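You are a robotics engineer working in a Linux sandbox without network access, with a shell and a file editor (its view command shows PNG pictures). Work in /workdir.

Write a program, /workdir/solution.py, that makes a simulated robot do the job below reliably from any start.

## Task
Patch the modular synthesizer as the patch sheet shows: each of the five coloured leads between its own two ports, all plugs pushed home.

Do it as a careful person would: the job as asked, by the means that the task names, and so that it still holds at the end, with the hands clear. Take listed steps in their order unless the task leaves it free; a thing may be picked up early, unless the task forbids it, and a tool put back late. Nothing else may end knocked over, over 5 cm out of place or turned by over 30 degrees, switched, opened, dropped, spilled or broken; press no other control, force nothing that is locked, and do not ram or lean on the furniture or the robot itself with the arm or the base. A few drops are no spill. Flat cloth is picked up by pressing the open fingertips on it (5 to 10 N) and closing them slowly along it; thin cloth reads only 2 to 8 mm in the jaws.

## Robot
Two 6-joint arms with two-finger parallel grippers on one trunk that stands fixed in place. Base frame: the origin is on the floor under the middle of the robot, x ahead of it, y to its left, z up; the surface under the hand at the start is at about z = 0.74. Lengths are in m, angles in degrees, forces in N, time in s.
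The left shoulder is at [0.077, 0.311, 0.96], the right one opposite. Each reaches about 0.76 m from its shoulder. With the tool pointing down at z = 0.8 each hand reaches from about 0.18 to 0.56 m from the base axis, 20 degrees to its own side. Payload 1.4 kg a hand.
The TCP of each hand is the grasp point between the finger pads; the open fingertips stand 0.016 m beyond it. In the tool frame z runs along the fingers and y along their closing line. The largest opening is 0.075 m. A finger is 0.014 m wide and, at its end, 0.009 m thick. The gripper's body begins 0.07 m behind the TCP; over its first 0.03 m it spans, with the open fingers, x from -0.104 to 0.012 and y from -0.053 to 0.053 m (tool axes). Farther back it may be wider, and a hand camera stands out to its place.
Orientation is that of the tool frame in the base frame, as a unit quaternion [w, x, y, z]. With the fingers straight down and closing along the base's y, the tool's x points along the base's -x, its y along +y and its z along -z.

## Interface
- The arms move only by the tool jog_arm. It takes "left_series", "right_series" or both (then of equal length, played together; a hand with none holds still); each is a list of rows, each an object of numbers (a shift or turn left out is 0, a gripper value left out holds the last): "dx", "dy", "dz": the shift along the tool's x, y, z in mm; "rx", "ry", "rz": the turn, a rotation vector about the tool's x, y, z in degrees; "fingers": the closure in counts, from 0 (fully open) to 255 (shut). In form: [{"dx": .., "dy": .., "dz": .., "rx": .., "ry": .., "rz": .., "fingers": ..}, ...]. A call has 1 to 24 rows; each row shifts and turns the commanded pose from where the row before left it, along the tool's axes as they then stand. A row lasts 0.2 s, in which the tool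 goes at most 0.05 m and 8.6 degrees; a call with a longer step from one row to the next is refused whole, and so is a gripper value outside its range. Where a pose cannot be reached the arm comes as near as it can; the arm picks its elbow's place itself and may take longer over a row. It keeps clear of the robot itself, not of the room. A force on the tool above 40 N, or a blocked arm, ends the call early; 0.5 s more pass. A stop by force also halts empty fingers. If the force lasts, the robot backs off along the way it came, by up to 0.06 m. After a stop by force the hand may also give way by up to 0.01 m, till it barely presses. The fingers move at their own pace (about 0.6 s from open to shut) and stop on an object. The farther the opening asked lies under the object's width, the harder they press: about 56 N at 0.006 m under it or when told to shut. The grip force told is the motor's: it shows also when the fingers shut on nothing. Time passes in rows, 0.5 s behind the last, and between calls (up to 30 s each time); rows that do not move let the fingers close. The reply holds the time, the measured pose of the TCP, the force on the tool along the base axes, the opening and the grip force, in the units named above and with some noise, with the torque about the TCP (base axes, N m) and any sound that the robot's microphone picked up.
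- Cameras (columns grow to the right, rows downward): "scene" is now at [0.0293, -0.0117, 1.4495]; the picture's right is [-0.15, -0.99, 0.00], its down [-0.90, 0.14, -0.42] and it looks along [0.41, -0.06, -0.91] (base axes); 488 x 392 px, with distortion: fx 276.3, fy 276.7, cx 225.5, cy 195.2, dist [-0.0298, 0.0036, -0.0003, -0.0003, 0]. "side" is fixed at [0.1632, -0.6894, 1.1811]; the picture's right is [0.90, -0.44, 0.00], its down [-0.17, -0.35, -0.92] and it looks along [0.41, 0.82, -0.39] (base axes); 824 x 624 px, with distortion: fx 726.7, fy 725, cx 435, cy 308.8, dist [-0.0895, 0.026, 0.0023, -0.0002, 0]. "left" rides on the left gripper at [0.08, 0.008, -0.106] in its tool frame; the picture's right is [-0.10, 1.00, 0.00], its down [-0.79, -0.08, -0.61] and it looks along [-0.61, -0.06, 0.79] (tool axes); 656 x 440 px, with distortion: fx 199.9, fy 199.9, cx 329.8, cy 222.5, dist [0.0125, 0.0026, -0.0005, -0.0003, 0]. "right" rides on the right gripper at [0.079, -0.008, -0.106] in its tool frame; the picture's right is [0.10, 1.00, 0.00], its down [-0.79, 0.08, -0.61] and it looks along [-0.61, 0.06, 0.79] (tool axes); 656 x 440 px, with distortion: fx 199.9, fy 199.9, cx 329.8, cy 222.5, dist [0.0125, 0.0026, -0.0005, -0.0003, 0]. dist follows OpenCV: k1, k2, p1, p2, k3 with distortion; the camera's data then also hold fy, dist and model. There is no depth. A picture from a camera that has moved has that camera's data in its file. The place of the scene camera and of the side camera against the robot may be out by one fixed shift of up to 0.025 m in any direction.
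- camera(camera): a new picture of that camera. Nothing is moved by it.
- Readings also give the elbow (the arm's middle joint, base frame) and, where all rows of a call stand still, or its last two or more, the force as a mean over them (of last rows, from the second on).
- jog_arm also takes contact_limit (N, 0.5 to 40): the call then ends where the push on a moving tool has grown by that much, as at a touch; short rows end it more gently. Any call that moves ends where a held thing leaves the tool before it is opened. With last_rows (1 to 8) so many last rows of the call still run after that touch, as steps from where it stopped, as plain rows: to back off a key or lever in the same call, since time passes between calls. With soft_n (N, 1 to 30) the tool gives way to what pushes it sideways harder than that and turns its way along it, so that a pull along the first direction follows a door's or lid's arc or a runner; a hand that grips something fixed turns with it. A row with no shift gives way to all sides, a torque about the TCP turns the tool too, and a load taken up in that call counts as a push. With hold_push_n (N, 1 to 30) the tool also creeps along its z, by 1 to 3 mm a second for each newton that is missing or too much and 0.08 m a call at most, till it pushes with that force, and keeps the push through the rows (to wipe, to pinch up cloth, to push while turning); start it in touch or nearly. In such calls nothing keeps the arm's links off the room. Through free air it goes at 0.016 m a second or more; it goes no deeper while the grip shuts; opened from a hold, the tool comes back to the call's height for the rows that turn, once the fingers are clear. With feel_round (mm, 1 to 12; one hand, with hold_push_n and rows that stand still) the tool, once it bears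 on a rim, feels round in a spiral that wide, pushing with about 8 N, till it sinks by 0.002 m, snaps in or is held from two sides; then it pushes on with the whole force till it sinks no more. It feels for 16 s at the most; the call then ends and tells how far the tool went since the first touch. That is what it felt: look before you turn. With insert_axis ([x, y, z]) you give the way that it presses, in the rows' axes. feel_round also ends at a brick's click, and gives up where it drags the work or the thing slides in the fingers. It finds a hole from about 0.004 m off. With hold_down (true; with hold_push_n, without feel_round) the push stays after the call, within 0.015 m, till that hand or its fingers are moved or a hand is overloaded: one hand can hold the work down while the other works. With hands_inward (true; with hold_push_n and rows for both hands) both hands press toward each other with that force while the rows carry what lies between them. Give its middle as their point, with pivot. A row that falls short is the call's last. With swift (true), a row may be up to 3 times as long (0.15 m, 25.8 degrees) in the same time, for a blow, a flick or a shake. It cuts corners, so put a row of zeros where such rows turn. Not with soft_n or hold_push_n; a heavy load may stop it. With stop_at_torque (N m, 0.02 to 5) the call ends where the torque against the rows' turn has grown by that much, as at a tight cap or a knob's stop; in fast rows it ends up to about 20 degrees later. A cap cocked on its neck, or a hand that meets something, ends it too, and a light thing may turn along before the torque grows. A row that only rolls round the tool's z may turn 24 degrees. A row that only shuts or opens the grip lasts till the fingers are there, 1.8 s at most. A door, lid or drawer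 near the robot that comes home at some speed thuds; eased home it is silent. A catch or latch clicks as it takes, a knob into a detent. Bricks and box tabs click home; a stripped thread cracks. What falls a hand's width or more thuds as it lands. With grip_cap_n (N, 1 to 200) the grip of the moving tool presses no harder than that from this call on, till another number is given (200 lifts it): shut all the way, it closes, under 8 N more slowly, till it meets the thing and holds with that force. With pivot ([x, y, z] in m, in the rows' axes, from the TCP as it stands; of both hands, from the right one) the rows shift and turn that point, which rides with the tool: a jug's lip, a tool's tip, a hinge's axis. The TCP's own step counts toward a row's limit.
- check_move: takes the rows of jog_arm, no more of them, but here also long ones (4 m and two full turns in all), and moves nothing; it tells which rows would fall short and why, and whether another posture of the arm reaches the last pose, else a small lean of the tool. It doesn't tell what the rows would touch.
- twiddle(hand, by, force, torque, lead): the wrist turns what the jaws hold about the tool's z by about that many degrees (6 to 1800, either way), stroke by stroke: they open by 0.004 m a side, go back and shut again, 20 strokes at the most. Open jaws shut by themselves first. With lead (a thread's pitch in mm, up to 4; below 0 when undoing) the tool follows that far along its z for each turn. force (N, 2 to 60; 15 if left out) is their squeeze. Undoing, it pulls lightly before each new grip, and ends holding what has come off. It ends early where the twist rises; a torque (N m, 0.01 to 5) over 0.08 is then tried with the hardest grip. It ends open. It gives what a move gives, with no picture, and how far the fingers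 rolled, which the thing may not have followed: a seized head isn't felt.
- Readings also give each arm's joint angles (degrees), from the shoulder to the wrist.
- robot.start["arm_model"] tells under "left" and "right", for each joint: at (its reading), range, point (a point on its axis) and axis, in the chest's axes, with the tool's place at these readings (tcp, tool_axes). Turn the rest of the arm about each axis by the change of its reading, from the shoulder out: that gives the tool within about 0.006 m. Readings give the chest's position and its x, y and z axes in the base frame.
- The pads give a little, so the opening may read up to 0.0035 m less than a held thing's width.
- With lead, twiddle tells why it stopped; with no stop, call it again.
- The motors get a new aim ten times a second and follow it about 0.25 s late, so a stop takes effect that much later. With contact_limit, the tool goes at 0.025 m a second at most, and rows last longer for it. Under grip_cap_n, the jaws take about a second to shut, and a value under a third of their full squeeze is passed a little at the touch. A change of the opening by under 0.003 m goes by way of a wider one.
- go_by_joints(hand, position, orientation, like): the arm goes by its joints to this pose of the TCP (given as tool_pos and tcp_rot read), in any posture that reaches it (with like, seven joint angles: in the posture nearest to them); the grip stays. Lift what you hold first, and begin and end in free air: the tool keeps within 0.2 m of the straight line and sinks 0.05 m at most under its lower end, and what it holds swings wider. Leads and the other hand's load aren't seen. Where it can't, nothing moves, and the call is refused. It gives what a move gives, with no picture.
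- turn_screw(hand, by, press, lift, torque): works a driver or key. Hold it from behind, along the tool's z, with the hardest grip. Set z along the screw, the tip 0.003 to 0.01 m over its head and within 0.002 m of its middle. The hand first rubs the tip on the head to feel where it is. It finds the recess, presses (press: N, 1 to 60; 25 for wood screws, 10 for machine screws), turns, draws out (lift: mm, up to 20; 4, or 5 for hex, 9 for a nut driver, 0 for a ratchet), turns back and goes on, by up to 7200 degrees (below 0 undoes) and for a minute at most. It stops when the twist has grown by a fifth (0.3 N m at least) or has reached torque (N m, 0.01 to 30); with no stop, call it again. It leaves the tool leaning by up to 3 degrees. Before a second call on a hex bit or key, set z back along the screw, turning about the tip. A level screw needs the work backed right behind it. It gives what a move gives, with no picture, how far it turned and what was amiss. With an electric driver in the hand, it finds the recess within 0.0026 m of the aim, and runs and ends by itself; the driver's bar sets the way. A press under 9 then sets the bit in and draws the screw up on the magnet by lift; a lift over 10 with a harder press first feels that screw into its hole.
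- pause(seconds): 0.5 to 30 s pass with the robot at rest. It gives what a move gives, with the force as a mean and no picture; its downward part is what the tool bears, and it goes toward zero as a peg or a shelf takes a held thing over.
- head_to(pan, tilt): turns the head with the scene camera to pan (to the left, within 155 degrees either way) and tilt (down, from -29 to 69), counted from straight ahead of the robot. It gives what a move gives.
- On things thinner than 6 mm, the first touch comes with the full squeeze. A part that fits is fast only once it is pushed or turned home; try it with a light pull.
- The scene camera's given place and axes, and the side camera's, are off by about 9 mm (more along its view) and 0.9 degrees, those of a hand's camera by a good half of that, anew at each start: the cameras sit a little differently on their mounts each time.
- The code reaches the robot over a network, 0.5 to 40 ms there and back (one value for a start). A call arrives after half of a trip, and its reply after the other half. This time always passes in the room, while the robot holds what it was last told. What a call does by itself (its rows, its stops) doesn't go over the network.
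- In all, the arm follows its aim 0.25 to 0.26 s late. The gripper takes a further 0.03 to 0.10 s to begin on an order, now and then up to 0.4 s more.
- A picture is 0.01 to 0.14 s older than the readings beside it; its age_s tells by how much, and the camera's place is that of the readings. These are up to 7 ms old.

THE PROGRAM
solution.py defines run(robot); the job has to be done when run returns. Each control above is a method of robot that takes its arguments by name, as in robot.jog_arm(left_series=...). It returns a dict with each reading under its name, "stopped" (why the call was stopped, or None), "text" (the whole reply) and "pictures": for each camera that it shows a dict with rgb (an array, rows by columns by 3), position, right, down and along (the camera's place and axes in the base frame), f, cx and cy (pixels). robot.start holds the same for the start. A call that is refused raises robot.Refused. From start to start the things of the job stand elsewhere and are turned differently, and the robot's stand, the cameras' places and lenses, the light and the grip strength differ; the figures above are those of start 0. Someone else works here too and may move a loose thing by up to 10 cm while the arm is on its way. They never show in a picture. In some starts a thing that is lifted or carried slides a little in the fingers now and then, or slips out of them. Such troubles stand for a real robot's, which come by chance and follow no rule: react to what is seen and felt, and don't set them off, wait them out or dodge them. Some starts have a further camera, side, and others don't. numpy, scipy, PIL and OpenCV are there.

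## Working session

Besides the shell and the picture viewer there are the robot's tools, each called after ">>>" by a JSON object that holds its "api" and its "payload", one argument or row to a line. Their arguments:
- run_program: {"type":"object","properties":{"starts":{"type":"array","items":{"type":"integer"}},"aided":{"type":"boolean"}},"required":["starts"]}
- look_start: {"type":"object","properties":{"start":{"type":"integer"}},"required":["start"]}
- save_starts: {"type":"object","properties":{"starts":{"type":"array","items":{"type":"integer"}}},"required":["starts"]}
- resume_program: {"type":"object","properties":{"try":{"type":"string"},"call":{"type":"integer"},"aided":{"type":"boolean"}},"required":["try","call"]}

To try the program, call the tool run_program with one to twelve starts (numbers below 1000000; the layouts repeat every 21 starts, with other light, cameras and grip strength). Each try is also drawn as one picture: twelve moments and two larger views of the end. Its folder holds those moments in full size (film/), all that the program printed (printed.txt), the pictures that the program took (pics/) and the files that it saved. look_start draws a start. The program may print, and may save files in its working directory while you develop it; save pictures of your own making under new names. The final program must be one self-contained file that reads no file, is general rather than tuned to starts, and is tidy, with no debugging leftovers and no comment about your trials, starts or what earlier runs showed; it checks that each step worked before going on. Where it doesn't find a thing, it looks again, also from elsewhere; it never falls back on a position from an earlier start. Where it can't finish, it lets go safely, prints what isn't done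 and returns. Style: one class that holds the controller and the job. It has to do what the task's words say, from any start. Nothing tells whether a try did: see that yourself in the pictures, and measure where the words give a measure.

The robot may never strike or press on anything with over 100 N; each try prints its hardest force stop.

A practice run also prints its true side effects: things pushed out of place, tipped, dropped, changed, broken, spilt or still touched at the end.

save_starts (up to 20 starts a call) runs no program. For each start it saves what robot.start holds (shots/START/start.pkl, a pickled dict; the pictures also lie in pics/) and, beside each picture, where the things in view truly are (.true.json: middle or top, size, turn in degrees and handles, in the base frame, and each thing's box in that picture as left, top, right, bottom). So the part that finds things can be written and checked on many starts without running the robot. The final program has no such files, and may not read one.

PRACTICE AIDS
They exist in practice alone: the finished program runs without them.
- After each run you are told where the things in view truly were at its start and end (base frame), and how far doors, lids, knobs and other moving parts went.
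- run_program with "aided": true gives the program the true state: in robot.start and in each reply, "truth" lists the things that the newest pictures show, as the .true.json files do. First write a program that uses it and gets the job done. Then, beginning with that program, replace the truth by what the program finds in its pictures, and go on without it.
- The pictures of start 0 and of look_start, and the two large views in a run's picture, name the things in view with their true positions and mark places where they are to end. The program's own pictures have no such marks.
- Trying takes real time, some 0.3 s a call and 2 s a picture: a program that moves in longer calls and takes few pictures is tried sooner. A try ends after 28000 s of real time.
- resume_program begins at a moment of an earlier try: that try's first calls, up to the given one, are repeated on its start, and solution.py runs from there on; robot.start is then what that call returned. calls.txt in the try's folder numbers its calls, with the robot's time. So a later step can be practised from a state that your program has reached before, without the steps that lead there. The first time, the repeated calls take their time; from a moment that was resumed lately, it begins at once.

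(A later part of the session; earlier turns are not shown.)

>>> {"api": "run_program", "payload": {
  "starts": [230,236,237,238,239,240,241,242,243,244,245,251],
  "aided": false
}}

```text
start 230: the program ran to its end; ended at 766 s after 432 calls; force stops 0; side effects: none; picture: runs/054_start230/film.png
truly, at the start (base frame, m): red synth lead middle [0.304, 0.029, 0.743]; red plug middle [0.397, 0.034, 0.746], turned -100.0 degrees; red plug middle [0.398, -0.004, 0.746], turned -101.0 degrees; yellow synth lead middle [0.341, 0.252, 0.743]; yellow plug middle [0.429, 0.294, 0.746], turned -77.0 degrees; yellow plug middle [0.438, 0.253, 0.746], turned -77.0 degrees; green synth lead middle [0.445, -0.129, 0.743]; green plug middle [0.542, -0.141, 0.746], turned -109.0 degrees; green plug middle [0.528, -0.18, 0.746], turned -109.0 degrees; blue synth lead middle [0.293, 0.191, 0.743]; blue plug middle [0.387, 0.217, 0.746], turned -87.0 degrees; blue plug middle [0.39, 0.175, 0.746], turned -87.0 degrees; white synth lead middle [0.29, 0.094, 0.743]; white plug middle [0.387, 0.116, 0.746], turned -87.0 degrees; white plug middle [0.384, 0.088, 0.746], turned -81.0 degrees; brown mailer left front ear middle [0.304, -0.368, 0.741], turned to -0.0 degrees (shut 90.0, open 0.0)
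truly, at the end (base frame, m): red synth lead middle [0.598, 0.241, 0.823]; red plug middle [0.557, 0.269, 0.802], turned 80.0 degrees; red plug middle [0.557, 0.221, 0.802], turned 29.0 degrees; yellow synth lead middle [0.539, 0.178, 0.888]; yellow plug middle [0.512, 0.126, 0.802], turned 30.0 degrees; yellow plug middle [0.513, 0.222, 0.802], turned 81.0 degrees; green synth lead middle [0.597, 0.145, 0.823]; green plug middle [0.556, 0.173, 0.802], turned 147.0 degrees; green plug middle [0.556, 0.125, 0.802], turned 97.0 degrees; blue synth lead middle [0.538, 0.005, 0.848]; blue plug middle [0.511, 0.078, 0.802], turned 79.0 degrees; blue plug middle [0.51, -0.018, 0.802], turned 30.0 degrees; white synth lead middle [0.573, 0.024, 0.825]; white plug middle [0.511, 0.03, 0.802], turned 108.0 degrees; white plug middle [0.555, -0.019, 0.802], turned 29.0 degrees; brown mailer left inner wall middle [0.385, -0.289, 0.741], turned to -0.0 degrees (shut 90.0, open 0.0)
truly, parts that move: brown mailer left front ear turns from 90 (shut) to 0 (open) degrees: -0 at the start, -0 to -0 on the way, -0 at the end; brown mailer left inner wall turns from 90 (shut) to 0 (open) degrees: -0 at the start, -0 to -0 on the way, -0 at the end; brown mailer left wall top turns from 90 (shut) to 0 (open) degrees: -0 at the start, -0 to -0 on the way, -0 at the end
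All five leads are patched.

start 236: the program ran to its end; ended at 829 s after 469 calls; force stops 0; side effects: none; picture: runs/054_start236/film.png
truly, at the start (base frame, m): red synth lead middle [0.308, -0.126, 0.743]; red plug middle [0.4, -0.094, 0.746], turned -83.0 degrees; red plug middle [0.405, -0.136, 0.746], turned -83.0 degrees; yellow synth lead middle [0.301, 0.159, 0.743]; yellow plug middle [0.386, 0.208, 0.746], turned -72.0 degrees; yellow plug middle [0.398, 0.168, 0.746], turned -72.0 degrees; green synth lead middle [0.337, -0.245, 0.743]; green plug middle [0.428, -0.207, 0.746], turned -80.0 degrees; green plug middle [0.435, -0.248, 0.746], turned -80.0 degrees; blue synth lead middle [0.299, 0.087, 0.743]; blue plug middle [0.394, 0.112, 0.746], turned -87.0 degrees; blue plug middle [0.396, 0.07, 0.746], turned -87.0 degrees; white synth lead middle [0.318, -0.022, 0.743]; white plug middle [0.401, 0.03, 0.746], turned -71.0 degrees; white plug middle [0.415, -0.01, 0.746], turned -71.0 degrees; short block middle [0.385, 0.318, 0.767], turned -86.0 degrees
truly, at the end (base frame, m): red synth lead middle [0.577, 0.11, 0.824]; red plug middle [0.542, 0.14, 0.802], turned 146.0 degrees; red plug middle [0.543, 0.092, 0.802], turned 114.0 degrees; yellow synth lead middle [0.528, 0.022, 0.848]; yellow plug middle [0.499, 0.091, 0.802], turned 110.0 degrees; yellow plug middle [0.502, -0.005, 0.802], turned 29.0 degrees; green synth lead middle [0.585, 0.016, 0.823]; green plug middle [0.545, 0.044, 0.802], turned 144.0 degrees; green plug middle [0.546, -0.003, 0.802], turned 98.0 degrees; blue synth lead middle [0.534, -0.122, 0.849]; blue plug middle [0.504, -0.053, 0.802], turned 107.0 degrees; blue plug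 middle [0.507, -0.149, 0.802], turned 31.0 degrees; white synth lead middle [0.565, -0.105, 0.824]; white plug middle [0.505, -0.101, 0.802], turned 101.0 degrees; white plug middle [0.551, -0.147, 0.802], turned 30.0 degrees; short block middle [0.385, 0.318, 0.767], turned -86.0 degrees
truly, parts that move: brown mailer left inner wall turns from 90 (shut) to 0 (open) degrees: -0 at the start, -0 to -0 on the way, -0 at the end
All five leads are patched.

start 237: the program ran to its end; ended at 889 s after 479 calls; force stops 0; side effects: none; picture: runs/054_start237/film.png
truly, at the start (base frame, m): red synth lead middle [0.28, -0.151, 0.743]; red plug middle [0.375, -0.129, 0.746], turned -90.0 degrees; red plug middle [0.375, -0.171, 0.746], turned -90.0 degrees; yellow synth lead middle [0.277, 0.139, 0.743]; yellow plug middle [0.377, 0.163, 0.746], turned -83.0 degrees; yellow plug middle [0.368, 0.115, 0.746], turned -90.0 degrees; green synth lead middle [0.3, -0.234, 0.743]; green plug middle [0.397, -0.224, 0.746], turned -97.0 degrees; green plug middle [0.392, -0.266, 0.746], turned -97.0 degrees; blue synth lead middle [0.32, 0.053, 0.743]; blue plug middle [0.417, 0.048, 0.746], turned -103.0 degrees; blue plug middle [0.41, 0.013, 0.746], turned -103.0 degrees; white synth lead middle [0.323, -0.033, 0.743]; white plug middle [0.421, -0.042, 0.746], turned -108.0 degrees; white plug middle [0.408, -0.082, 0.746], turned -108.0 degrees; low block middle [0.305, 0.268, 0.755], turned -94.0 degrees
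truly, at the end (base frame, m): red synth lead middle [0.574, 0.061, 0.821]; red plug middle [0.54, 0.095, 0.802], turned 145.0 degrees; red plug middle [0.539, 0.048, 0.802], turned 117.0 degrees; yellow synth lead middle [0.517, -0.023, 0.827]; yellow plug middle [0.495, 0.048, 0.802], turned 78.0 degrees; yellow plug middle [0.493, -0.048, 0.802], turned 28.0 degrees; green synth lead middle [0.58, -0.026, 0.822]; green plug middle [0.538, 0.0, 0.802], turned 147.0 degrees; green plug middle [0.537, -0.048, 0.802], turned 89.0 degrees; blue synth lead middle [0.525, -0.141, 0.885]; blue plug middle [0.49, -0.192, 0.802], turned 29.0 degrees; blue plug middle [0.493, -0.096, 0.802], turned 78.0 degrees; white synth lead middle [0.55, -0.147, 0.825]; white plug middle [0.492, -0.144, 0.802], turned 167.0 degrees; white plug middle [0.535, -0.192, 0.802], turned 103.0 degrees; short block middle [0.385, 0.268, 0.767], turned -86.0 degrees
truly, parts that move: brown mailer left inner wall turns from 90 (shut) to 0 (open) degrees: -0 at the start, -0 to -0 on the way, -0 at the end
All five leads are patched.

start 238: the program ran to its end; ended at 783 s after 451 calls; force stops 0; side effects: none; picture: runs/054_start238/film.png
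truly, at the start (base frame, m): red synth lead middle [0.277, -0.156, 0.743]; red plug middle [0.372, -0.132, 0.746], turned -89.0 degrees; red plug middle [0.373, -0.174, 0.746], turned -89.0 degrees; yellow synth lead middle [0.46, 0.159, 0.743]; yellow plug middle [0.555, 0.181, 0.746], turned -90.0 degrees; yellow plug middle [0.555, 0.139, 0.746], turned -90.0 degrees; green synth lead middle [0.349, -0.338, 0.743]; green plug middle [0.419, -0.27, 0.746], turned -58.0 degrees; green plug middle [0.441, -0.306, 0.746], turned -58.0 degrees; blue synth lead middle [0.301, 0.003, 0.743]; blue plug middle [0.387, 0.051, 0.746], turned -73.0 degrees; blue plug middle [0.399, 0.01, 0.746], turned -73.0 degrees; white synth lead middle [0.28, -0.069, 0.743]; white plug middle [0.374, -0.04, 0.746], turned -85.0 degrees; white plug middle [0.378, -0.082, 0.746], turned -85.0 degrees; low block middle [0.305, 0.345, 0.755], turned -86.0 degrees
truly, at the end (base frame, m): red synth lead middle [0.598, 0.037, 0.877]; red plug middle [0.555, 0.011, 0.802], turned 120.0 degrees; red plug middle [0.556, 0.059, 0.802], turned 148.0 degrees; yellow synth lead middle [0.534, -0.06, 0.848]; yellow plug middle [0.51, 0.013, 0.802], turned 83.0 degrees; yellow plug middle [0.507, -0.083, 0.802], turned 31.0 degrees; green synth lead middle [0.599, -0.06, 0.873]; green plug middle [0.551, -0.085, 0.802], turned 123.0 degrees; green plug middle [0.553, -0.037, 0.802], turned 150.0 degrees; blue synth lead middle [0.533, -0.176, 0.887]; blue plug middle [0.502, -0.227, 0.802], turned 31.0 degrees; blue plug middle [0.506, -0.131, 0.802], turned 80.0 degrees; white synth lead middle [0.561, -0.182, 0.825]; white plug middle [0.504, -0.179, 0.802], turned 170.0 degrees; white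 plug middle [0.547, -0.229, 0.802], turned 123.0 degrees; short block middle [0.385, 0.268, 0.767], turned -86.0 degrees
truly, parts that move: brown mailer left inner wall turns from 90 (shut) to 0 (open) degrees: -0 at the start, -0 to -0 on the way, -0 at the end; brown mailer left back ear turns from 90 (shut) to 0 (open) degrees: 0 at the start, 0 to 0 on the way, 0 at the end
All five leads are patched.

start 239: the program ran to its end; ended at 761 s after 402 calls; force stops 0; side effects: none; picture: runs/054_start239/film.png
truly, at the start (base frame, m): red synth lead middle [0.318, -0.165, 0.744]; red plug middle [0.408, -0.123, 0.746], turned -76.0 degrees; red plug middle [0.412, -0.158, 0.746], turned -72.0 degrees; yellow synth lead middle [0.303, 0.088, 0.744]; yellow plug middle [0.386, 0.127, 0.746], turned -77.0 degrees; yellow plug middle [0.398, 0.113, 0.746], turned -67.0 degrees; green synth lead middle [0.325, -0.211, 0.744]; green plug middle [0.423, -0.219, 0.746], turned -104.0 degrees; green plug middle [0.409, -0.258, 0.746], turned -108.0 degrees; blue synth lead middle [0.315, 0.036, 0.744]; blue plug middle [0.406, 0.034, 0.746], turned -105.0 degrees; blue plug middle [0.413, 0.009, 0.746], turned -97.0 degrees; white synth lead middle [0.295, -0.064, 0.743]; white plug middle [0.391, -0.047, 0.746], turned -92.0 degrees; white plug middle [0.389, -0.089, 0.746], turned -92.0 degrees; low block middle [0.305, 0.268, 0.755], turned -94.0 degrees
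truly, at the end (base frame, m): red synth lead middle [0.579, 0.054, 0.882]; red plug middle [0.542, 0.029, 0.802], turned 117.0 degrees; red plug middle [0.54, 0.077, 0.802], turned 146.0 degrees; yellow synth lead middle [0.503, -0.01, 0.892]; yellow plug middle [0.498, 0.026, 0.802], turned -1.0 degrees; yellow plug middle [0.503, -0.07, 0.802], turned 123.0 degrees; green synth lead middle [0.588, -0.046, 0.823]; green plug middle [0.545, -0.019, 0.802], turned 149.0 degrees; green plug middle [0.547, -0.067, 0.802], turned 88.0 degrees; blue synth lead middle [0.555, -0.166, 0.866]; blue plug middle [0.51, -0.213, 0.802], turned 119.0 degrees; blue plug middle [0.506, -0.118, 0.802], turned 4.0 degrees; white synth lead middle [0.568, -0.166, 0.825]; white plug middle [0.508, -0.165, 0.802], turned 166.0 degrees; white plug middle [0.554, -0.211, 0.802], turned 96.0 degrees; short block middle [0.385, 0.268, 0.767], turned -86.0 degrees
truly, parts that move: brown mailer left inner wall turns from 90 (shut) to 0 (open) degrees: -0 at the start, -0 to -0 on the way, -0 at the end
All five leads are patched.

start 240: the program ran to its end; ended at 743 s after 417 calls; force stops 0; side effects: none; picture: runs/054_start240/film.png
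truly, at the start (base frame, m): red synth lead middle [0.279, -0.087, 0.743]; red plug middle [0.374, -0.065, 0.746], turned -89.0 degrees; red plug middle [0.375, -0.107, 0.746], turned -89.0 degrees; yellow synth lead middle [0.424, 0.25, 0.743]; yellow plug middle [0.521, 0.245, 0.746], turned -105.0 degrees; yellow plug middle [0.51, 0.204, 0.746], turned -105.0 degrees; green synth lead middle [0.35, -0.226, 0.743]; green plug middle [0.448, -0.226, 0.746], turned -102.0 degrees; green plug middle [0.439, -0.267, 0.746], turned -102.0 degrees; blue synth lead middle [0.271, 0.039, 0.743]; blue plug middle [0.357, 0.086, 0.746], turned -74.0 degrees; blue plug middle [0.369, 0.045, 0.746], turned -74.0 degrees; white synth lead middle [0.35, 0.009, 0.743]; white plug middle [0.447, 0.035, 0.746], turned -97.0 degrees; white plug middle [0.442, -0.007, 0.746], turned -97.0 degrees; brown mailer left front ear middle [0.304, -0.468, 0.741], turned to -0.0 degrees (shut 90.0, open 0.0)
truly, at the end (base frame, m): red synth lead middle [0.599, 0.077, 0.823]; red plug middle [0.56, 0.104, 0.802], turned 149.0 degrees; red plug middle [0.56, 0.056, 0.802], turned 99.0 degrees; yellow synth lead middle [0.547, 0.012, 0.886]; yellow plug middle [0.516, -0.04, 0.802], turned 31.0 degrees; yellow plug middle [0.516, 0.056, 0.802], turned 80.0 degrees; green synth lead middle [0.601, -0.02, 0.823]; green plug middle [0.56, 0.008, 0.802], turned 147.0 degrees; green plug middle [0.561, -0.04, 0.802], turned 95.0 degrees; blue synth lead middle [0.543, -0.158, 0.85]; blue plug middle [0.517, -0.088, 0.802], turned 98.0 degrees; blue plug middle [0.517, -0.184, 0.802], turned 35.0 degrees; white synth lead middle [0.578, -0.139, 0.825]; white plug middle [0.517, -0.136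, 0.802], turned 170.0 degrees; white plug middle [0.561, -0.184, 0.802], turned 87.0 degrees; short block middle [0.385, 0.318, 0.767], turned -86.0 degrees
truly, parts that move: brown mailer left front ear turns from 90 (shut) to 0 (open) degrees: -0 at the start, -0 to -0 on the way, -0 at the end; brown mailer left inner wall turns from 90 (shut) to 0 (open) degrees: -0 at the start, -0 to -0 on the way, -0 at the end; brown mailer left lid wing turns from 90 (shut) to 0 (open) degrees: 0 at the start, 0 to 0 on the way, 0 at the end
All five leads are patched.

start 241: the program ran to its end; ended at 785 s after 454 calls; force stops 0; side effects: none; picture: runs/054_start241/film.png
truly, at the start (base frame, m): red synth lead middle [0.291, -0.18, 0.743]; red plug middle [0.381, -0.141, 0.746], turned -79.0 degrees; red plug middle [0.388, -0.183, 0.746], turned -79.0 degrees; yellow synth lead middle [0.278, 0.164, 0.743]; yellow plug middle [0.375, 0.15, 0.746], turned -111.0 degrees; yellow plug middle [0.36, 0.111, 0.746], turned -111.0 degrees; green synth lead middle [0.381, -0.341, 0.743]; green plug middle [0.46, -0.282, 0.746], turned -65.0 degrees; green plug middle [0.477, -0.321, 0.746], turned -65.0 degrees; blue synth lead middle [0.287, 0.037, 0.743]; blue plug middle [0.384, 0.04, 0.746], turned -100.0 degrees; blue plug middle [0.377, -0.001, 0.746], turned -100.0 degrees; white synth lead middle [0.288, -0.051, 0.743]; white plug middle [0.385, -0.038, 0.746], turned -95.0 degrees; white plug middle [0.382, -0.08, 0.746], turned -95.0 degrees; short block middle [0.385, 0.268, 0.767], turned -86.0 degrees
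truly, at the end (base frame, m): red synth lead middle [0.574, 0.05, 0.822]; red plug middle [0.535, 0.078, 0.802], turned 148.0 degrees; red plug middle [0.535, 0.03, 0.802], turned 106.0 degrees; yellow synth lead middle [0.52, -0.013, 0.887]; yellow plug middle [0.491, -0.066, 0.802], turned 30.0 degrees; yellow plug middle [0.491, 0.03, 0.802], turned 78.0 degrees; green synth lead middle [0.574, -0.048, 0.823]; green plug middle [0.535, -0.018, 0.802], turned 144.0 degrees; green plug middle [0.535, -0.066, 0.802], turned 100.0 degrees; blue synth lead middle [0.517, -0.184, 0.849]; blue plug middle [0.491, -0.114, 0.802], turned 107.0 degrees; blue plug middle [0.49, -0.21, 0.802], turned 31.0 degrees; white synth lead middle [0.55, -0.166, 0.825]; white plug middle [0.491, -0.162, 0.802], turned 164.0 degrees; white plug middle [0.534, -0.21, 0.802], turned 101.0 degrees; short block middle [0.385, 0.268, 0.767], turned -86.0 degrees
truly, parts that move: brown mailer left inner wall turns from 90 (shut) to 0 (open) degrees: -0 at the start, -0 to -0 on the way, -0 at the end
All five leads are patched.

start 242: the program ran to its end; ended at 861 s after 500 calls; force stops 0; side effects: none; picture: runs/054_start242/film.png
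truly, at the start (base frame, m): red synth lead middle [0.308, -0.137, 0.744]; red plug middle [0.384, -0.076, 0.746], turned -62.0 degrees; red plug middle [0.401, -0.108, 0.746], turned -63.0 degrees; yellow synth lead middle [0.413, 0.174, 0.743]; yellow plug middle [0.488, 0.236, 0.746], turned -62.0 degrees; yellow plug middle [0.507, 0.199, 0.746], turned -62.0 degrees; green synth lead middle [0.324, -0.203, 0.743]; green plug middle [0.422, -0.197, 0.746], turned -98.0 degrees; green plug middle [0.416, -0.237, 0.746], turned -99.0 degrees; blue synth lead middle [0.32, 0.096, 0.743]; blue plug middle [0.413, 0.124, 0.746], turned -86.0 degrees; blue plug middle [0.416, 0.082, 0.746], turned -86.0 degrees; white synth lead middle [0.294, -0.019, 0.743]; white plug middle [0.38, 0.029, 0.746], turned -73.0 degrees; white plug middle [0.392, -0.011, 0.746], turned -73.0 degrees; low block middle [0.305, 0.395, 0.755], turned -86.0 degrees
truly, at the end (base frame, m): red synth lead middle [0.58, 0.069, 0.878]; red plug middle [0.538, 0.043, 0.802], turned 119.0 degrees; red plug middle [0.537, 0.091, 0.802], turned 149.0 degrees; yellow synth lead middle [0.526, -0.001, 0.885]; yellow plug middle [0.495, -0.054, 0.802], turned 32.0 degrees; yellow plug middle [0.494, 0.042, 0.802], turned 83.0 degrees; green synth lead middle [0.578, -0.034, 0.822]; green plug middle [0.538, -0.005, 0.802], turned 147.0 degrees; green plug middle [0.539, -0.053, 0.802], turned 97.0 degrees; blue synth lead middle [0.525, -0.173, 0.848]; blue plug middle [0.495, -0.102, 0.802], turned 94.0 degrees; blue plug middle [0.496, -0.198, 0.802], turned 33.0 degrees; white synth lead middle [0.555, -0.155, 0.824]; white plug middle [0.496, -0.149, 0.802], turned 98.0 degrees; white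 plug middle [0.54, -0.197, 0.802], turned 34.0 degrees; low block middle [0.305, 0.318, 0.755], turned -94.0 degrees
truly, parts that move: brown mailer left inner wall turns from 90 (shut) to 0 (open) degrees: -0 at the start, -0 to -0 on the way, -0 at the end; brown mailer left back ear turns from 90 (shut) to 0 (open) degrees: 0 at the start, 0 to 0 on the way, 0 at the end
All five leads are patched.

start 243: the program ran to its end; ended at 1188 s after 791 calls; force stops 0; side effects: none; picture: runs/054_start243/film.png
truly, at the start (base frame, m): red synth lead middle [0.318, -0.114, 0.744]; red plug middle [0.411, -0.093, 0.746], turned -88.0 degrees; red plug middle [0.413, -0.135, 0.746], turned -88.0 degrees; yellow synth lead middle [0.384, 0.201, 0.743]; yellow plug middle [0.468, 0.251, 0.746], turned -72.0 degrees; yellow plug middle [0.481, 0.211, 0.746], turned -72.0 degrees; green synth lead middle [0.226, -0.086, 0.742]; green plug middle [0.318, -0.054, 0.746], turned -83.0 degrees; green plug middle [0.323, -0.096, 0.746], turned -83.0 degrees; blue synth lead middle [0.306, 0.099, 0.743]; blue plug middle [0.402, 0.115, 0.746], turned -93.0 degrees; blue plug middle [0.4, 0.073, 0.746], turned -93.0 degrees; white synth lead middle [0.301, -0.027, 0.743]; white plug middle [0.391, 0.008, 0.746], turned -79.0 degrees; white plug middle [0.399, -0.033, 0.746], turned -79.0 degrees; short block middle [0.385, 0.318, 0.767], turned -86.0 degrees
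truly, at the end (base frame, m): red synth lead middle [0.573, 0.079, 0.821]; red plug middle [0.534, 0.109, 0.802], turned 146.0 degrees; red plug middle [0.535, 0.061, 0.802], turned 102.0 degrees; yellow synth lead middle [0.522, 0.016, 0.885]; yellow plug middle [0.491, -0.035, 0.802], turned 30.0 degrees; yellow plug middle [0.491, 0.061, 0.802], turned 77.0 degrees; green synth lead middle [0.576, -0.015, 0.823]; green plug middle [0.535, 0.013, 0.802], turned 147.0 degrees; green plug middle [0.535, -0.035, 0.802], turned 96.0 degrees; blue synth lead middle [0.516, -0.146, 0.843]; blue plug middle [0.492, -0.083, 0.802], turned 107.0 degrees; blue plug middle [0.492, -0.179, 0.802], turned 107.0 degrees; white synth lead middle [0.546, -0.15, 0.821]; white plug middle [0.492, -0.131, 0.802], turned 158.0 degrees; white plug middle [0.536, -0.179, 0.802], turned 122.0 degrees; short block middle [0.385, 0.318, 0.767], turned -86.0 degrees
truly, parts that move: brown mailer left inner wall turns from 90 (shut) to 0 (open) degrees: -0 at the start, -0 to -0 on the way, -0 at the end
Setback: the blue plug did not find AMPLIFIER IN.
All five leads are patched.

start 244: the program ran to its end; ended at 843 s after 479 calls; force stops 0; side effects: none; picture: runs/054_start244/film.png
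truly, at the start (base frame, m): red synth lead middle [0.334, -0.188, 0.743]; red plug middle [0.428, -0.163, 0.746], turned -88.0 degrees; red plug middle [0.43, -0.205, 0.746], turned -88.0 degrees; yellow synth lead middle [0.438, 0.114, 0.743]; yellow plug middle [0.532, 0.139, 0.746], turned -88.0 degrees; yellow plug middle [0.534, 0.097, 0.746], turned -88.0 degrees; green synth lead middle [0.314, -0.285, 0.743]; green plug middle [0.411, -0.27, 0.746], turned -94.0 degrees; green plug middle [0.409, -0.312, 0.746], turned -94.0 degrees; blue synth lead middle [0.3, -0.046, 0.743]; blue plug middle [0.392, -0.012, 0.746], turned -82.0 degrees; blue plug middle [0.398, -0.053, 0.746], turned -82.0 degrees; white synth lead middle [0.323, -0.112, 0.743]; white plug middle [0.418, -0.086, 0.746], turned -87.0 degrees; white plug middle [0.42, -0.128, 0.746], turned -87.0 degrees; low block middle [0.305, 0.295, 0.755], turned -86.0 degrees
truly, at the end (base frame, m): red synth lead middle [0.585, -0.004, 0.822]; red plug middle [0.544, 0.022, 0.802], turned 150.0 degrees; red plug middle [0.547, -0.026, 0.802], turned 110.0 degrees; yellow synth lead middle [0.532, -0.099, 0.841]; yellow plug middle [0.503, -0.029, 0.802], turned 89.0 degrees; yellow plug middle [0.507, -0.125, 0.802], turned 28.0 degrees; green synth lead middle [0.591, -0.102, 0.823]; green plug middle [0.549, -0.074, 0.802], turned 147.0 degrees; green plug middle [0.551, -0.122, 0.802], turned 98.0 degrees; blue synth lead middle [0.551, -0.215, 0.826]; blue plug middle [0.51, -0.172, 0.802], turned 164.0 degrees; blue plug middle [0.514, -0.268, 0.802], turned 102.0 degrees; white synth lead middle [0.572, -0.222, 0.824]; white plug middle [0.512, -0.22, 0.802], turned 159.0 degrees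; white plug middle [0.559, -0.266, 0.802], turned 100.0 degrees; short block middle [0.385, 0.295, 0.767], turned -97.0 degrees
truly, parts that move: brown mailer left inner wall turns from 90 (shut) to 0 (open) degrees: -0 at the start, -0 to -0 on the way, -0 at the end
All five leads are patched.

start 245: the program ran to its end; ended at 800 s after 452 calls; force stops 0; side effects: none; picture: runs/054_start245/film.png
truly, at the start (base frame, m): red synth lead middle [0.299, -0.079, 0.744]; red plug middle [0.387, -0.081, 0.746], turned -109.0 degrees; red plug middle [0.395, -0.119, 0.746], turned -104.0 degrees; yellow synth lead middle [0.352, 0.184, 0.743]; yellow plug middle [0.444, 0.215, 0.746], turned -84.0 degrees; yellow plug middle [0.449, 0.174, 0.746], turned -84.0 degrees; green synth lead middle [0.278, -0.193, 0.743]; green plug middle [0.369, -0.158, 0.746], turned -81.0 degrees; green plug middle [0.376, -0.199, 0.746], turned -81.0 degrees; blue synth lead middle [0.254, 0.029, 0.743]; blue plug middle [0.352, 0.036, 0.746], turned -98.0 degrees; blue plug middle [0.345, -0.01, 0.746], turned -102.0 degrees; white synth lead middle [0.315, -0.024, 0.744]; white plug middle [0.416, 0.003, 0.746], turned -85.0 degrees; white plug middle [0.405, -0.035, 0.746], turned -81.0 degrees; brown mailer left inner wall middle [0.385, -0.389, 0.741], turned to -0.0 degrees (shut 90.0, open 0.0)
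truly, at the end (base frame, m): red synth lead middle [0.584, 0.076, 0.822]; red plug middle [0.542, 0.102, 0.802], turned 147.0 degrees; red plug middle [0.544, 0.054, 0.802], turned 89.0 degrees; yellow synth lead middle [0.528, 0.011, 0.889]; yellow plug middle [0.506, -0.044, 0.802], turned 31.0 degrees; yellow plug middle [0.5, 0.052, 0.802], turned 106.0 degrees; green synth lead middle [0.587, -0.024, 0.822]; green plug middle [0.547, 0.006, 0.802], turned 146.0 degrees; green plug middle [0.55, -0.042, 0.802], turned 105.0 degrees; blue synth lead middle [0.538, -0.162, 0.85]; blue plug middle [0.509, -0.092, 0.802], turned 98.0 degrees; blue plug middle [0.513, -0.188, 0.802], turned 34.0 degrees; white synth lead middle [0.57, -0.148, 0.88]; white plug middle [0.511, -0.14, 0.802], turned 6.0 degrees; white plug middle [0.558, -0.186, 0.802], turned -104.0 degrees; short block middle [0.385, 0.318, 0.767], turned -86.0 degrees
truly, parts that move: brown mailer left inner wall turns from 90 (shut) to 0 (open) degrees: -0 at the start, -0 to -0 on the way, -0 at the end; brown mailer left back ear turns from 90 (shut) to 0 (open) degrees: 0 at the start, 0 to 0 on the way, 0 at the end
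All five leads are patched.

start 251: the program ran to its end; ended at 775 s after 441 calls; force stops 0; side effects: none; picture: runs/054_start251/film.png
truly, at the start (base frame, m): red synth lead middle [0.304, 0.029, 0.743]; red plug middle [0.397, 0.034, 0.746], turned -100.0 degrees; red plug middle [0.398, -0.004, 0.746], turned -101.0 degrees; yellow synth lead middle [0.341, 0.252, 0.743]; yellow plug middle [0.429, 0.294, 0.746], turned -77.0 degrees; yellow plug middle [0.438, 0.253, 0.746], turned -77.0 degrees; green synth lead middle [0.445, -0.129, 0.743]; green plug middle [0.542, -0.141, 0.746], turned -109.0 degrees; green plug middle [0.528, -0.18, 0.746], turned -109.0 degrees; blue synth lead middle [0.293, 0.191, 0.743]; blue plug middle [0.387, 0.217, 0.746], turned -87.0 degrees; blue plug middle [0.39, 0.175, 0.746], turned -87.0 degrees; white synth lead middle [0.29, 0.094, 0.743]; white plug middle [0.387, 0.116, 0.746], turned -87.0 degrees; white plug middle [0.384, 0.088, 0.746], turned -81.0 degrees; brown mailer left front ear middle [0.304, -0.368, 0.741], turned to -0.0 degrees (shut 90.0, open 0.0)
truly, at the end (base frame, m): red synth lead middle [0.601, 0.242, 0.825]; red plug middle [0.557, 0.269, 0.802], turned 88.0 degrees; red plug middle [0.557, 0.221, 0.802], turned 28.0 degrees; yellow synth lead middle [0.539, 0.178, 0.888]; yellow plug middle [0.512, 0.126, 0.802], turned 30.0 degrees; yellow plug middle [0.513, 0.222, 0.802], turned 83.0 degrees; green synth lead middle [0.599, 0.146, 0.823]; green plug middle [0.556, 0.173, 0.802], turned 143.0 degrees; green plug middle [0.556, 0.125, 0.802], turned 76.0 degrees; blue synth lead middle [0.535, 0.007, 0.85]; blue plug middle [0.511, 0.077, 0.802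], turned 84.0 degrees; blue plug middle [0.51, -0.018, 0.802], turned 32.0 degrees; white synth lead middle [0.578, 0.03, 0.862]; white plug middle [0.554, -0.019, 0.802], turned 28.0 degrees; white plug middle [0.511, 0.03, 0.802], turned 81.0 degrees; brown mailer left front ear middle [0.304, -0.368, 0.741], turned to -0.0 degrees (shut 90.0, open 0.0)
truly, parts that move: brown mailer left front ear turns from 90 (shut) to 0 (open) degrees: -0 at the start, -0 to -0 on the way, -0 at the end; brown mailer left inner wall turns from 90 (shut) to 0 (open) degrees: -0 at the start, -0 to -0 on the way, -0 at the end
All five leads are patched.
```

View /workdir/runs/054_start230/film.png

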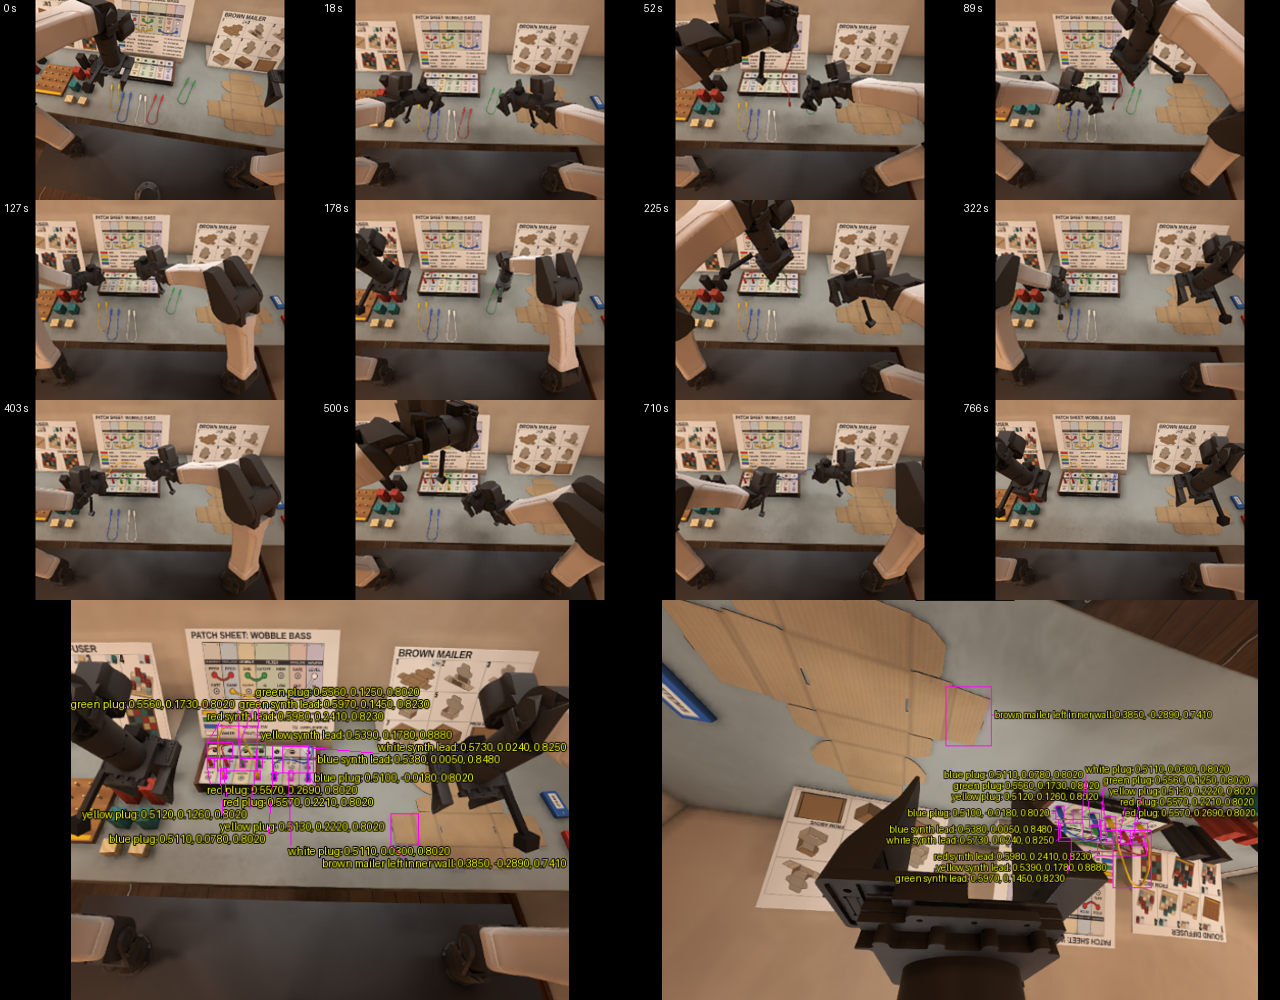

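```bash
cd /workdir; cmp solution.py final_053.py && echo same
```

```text
same
```

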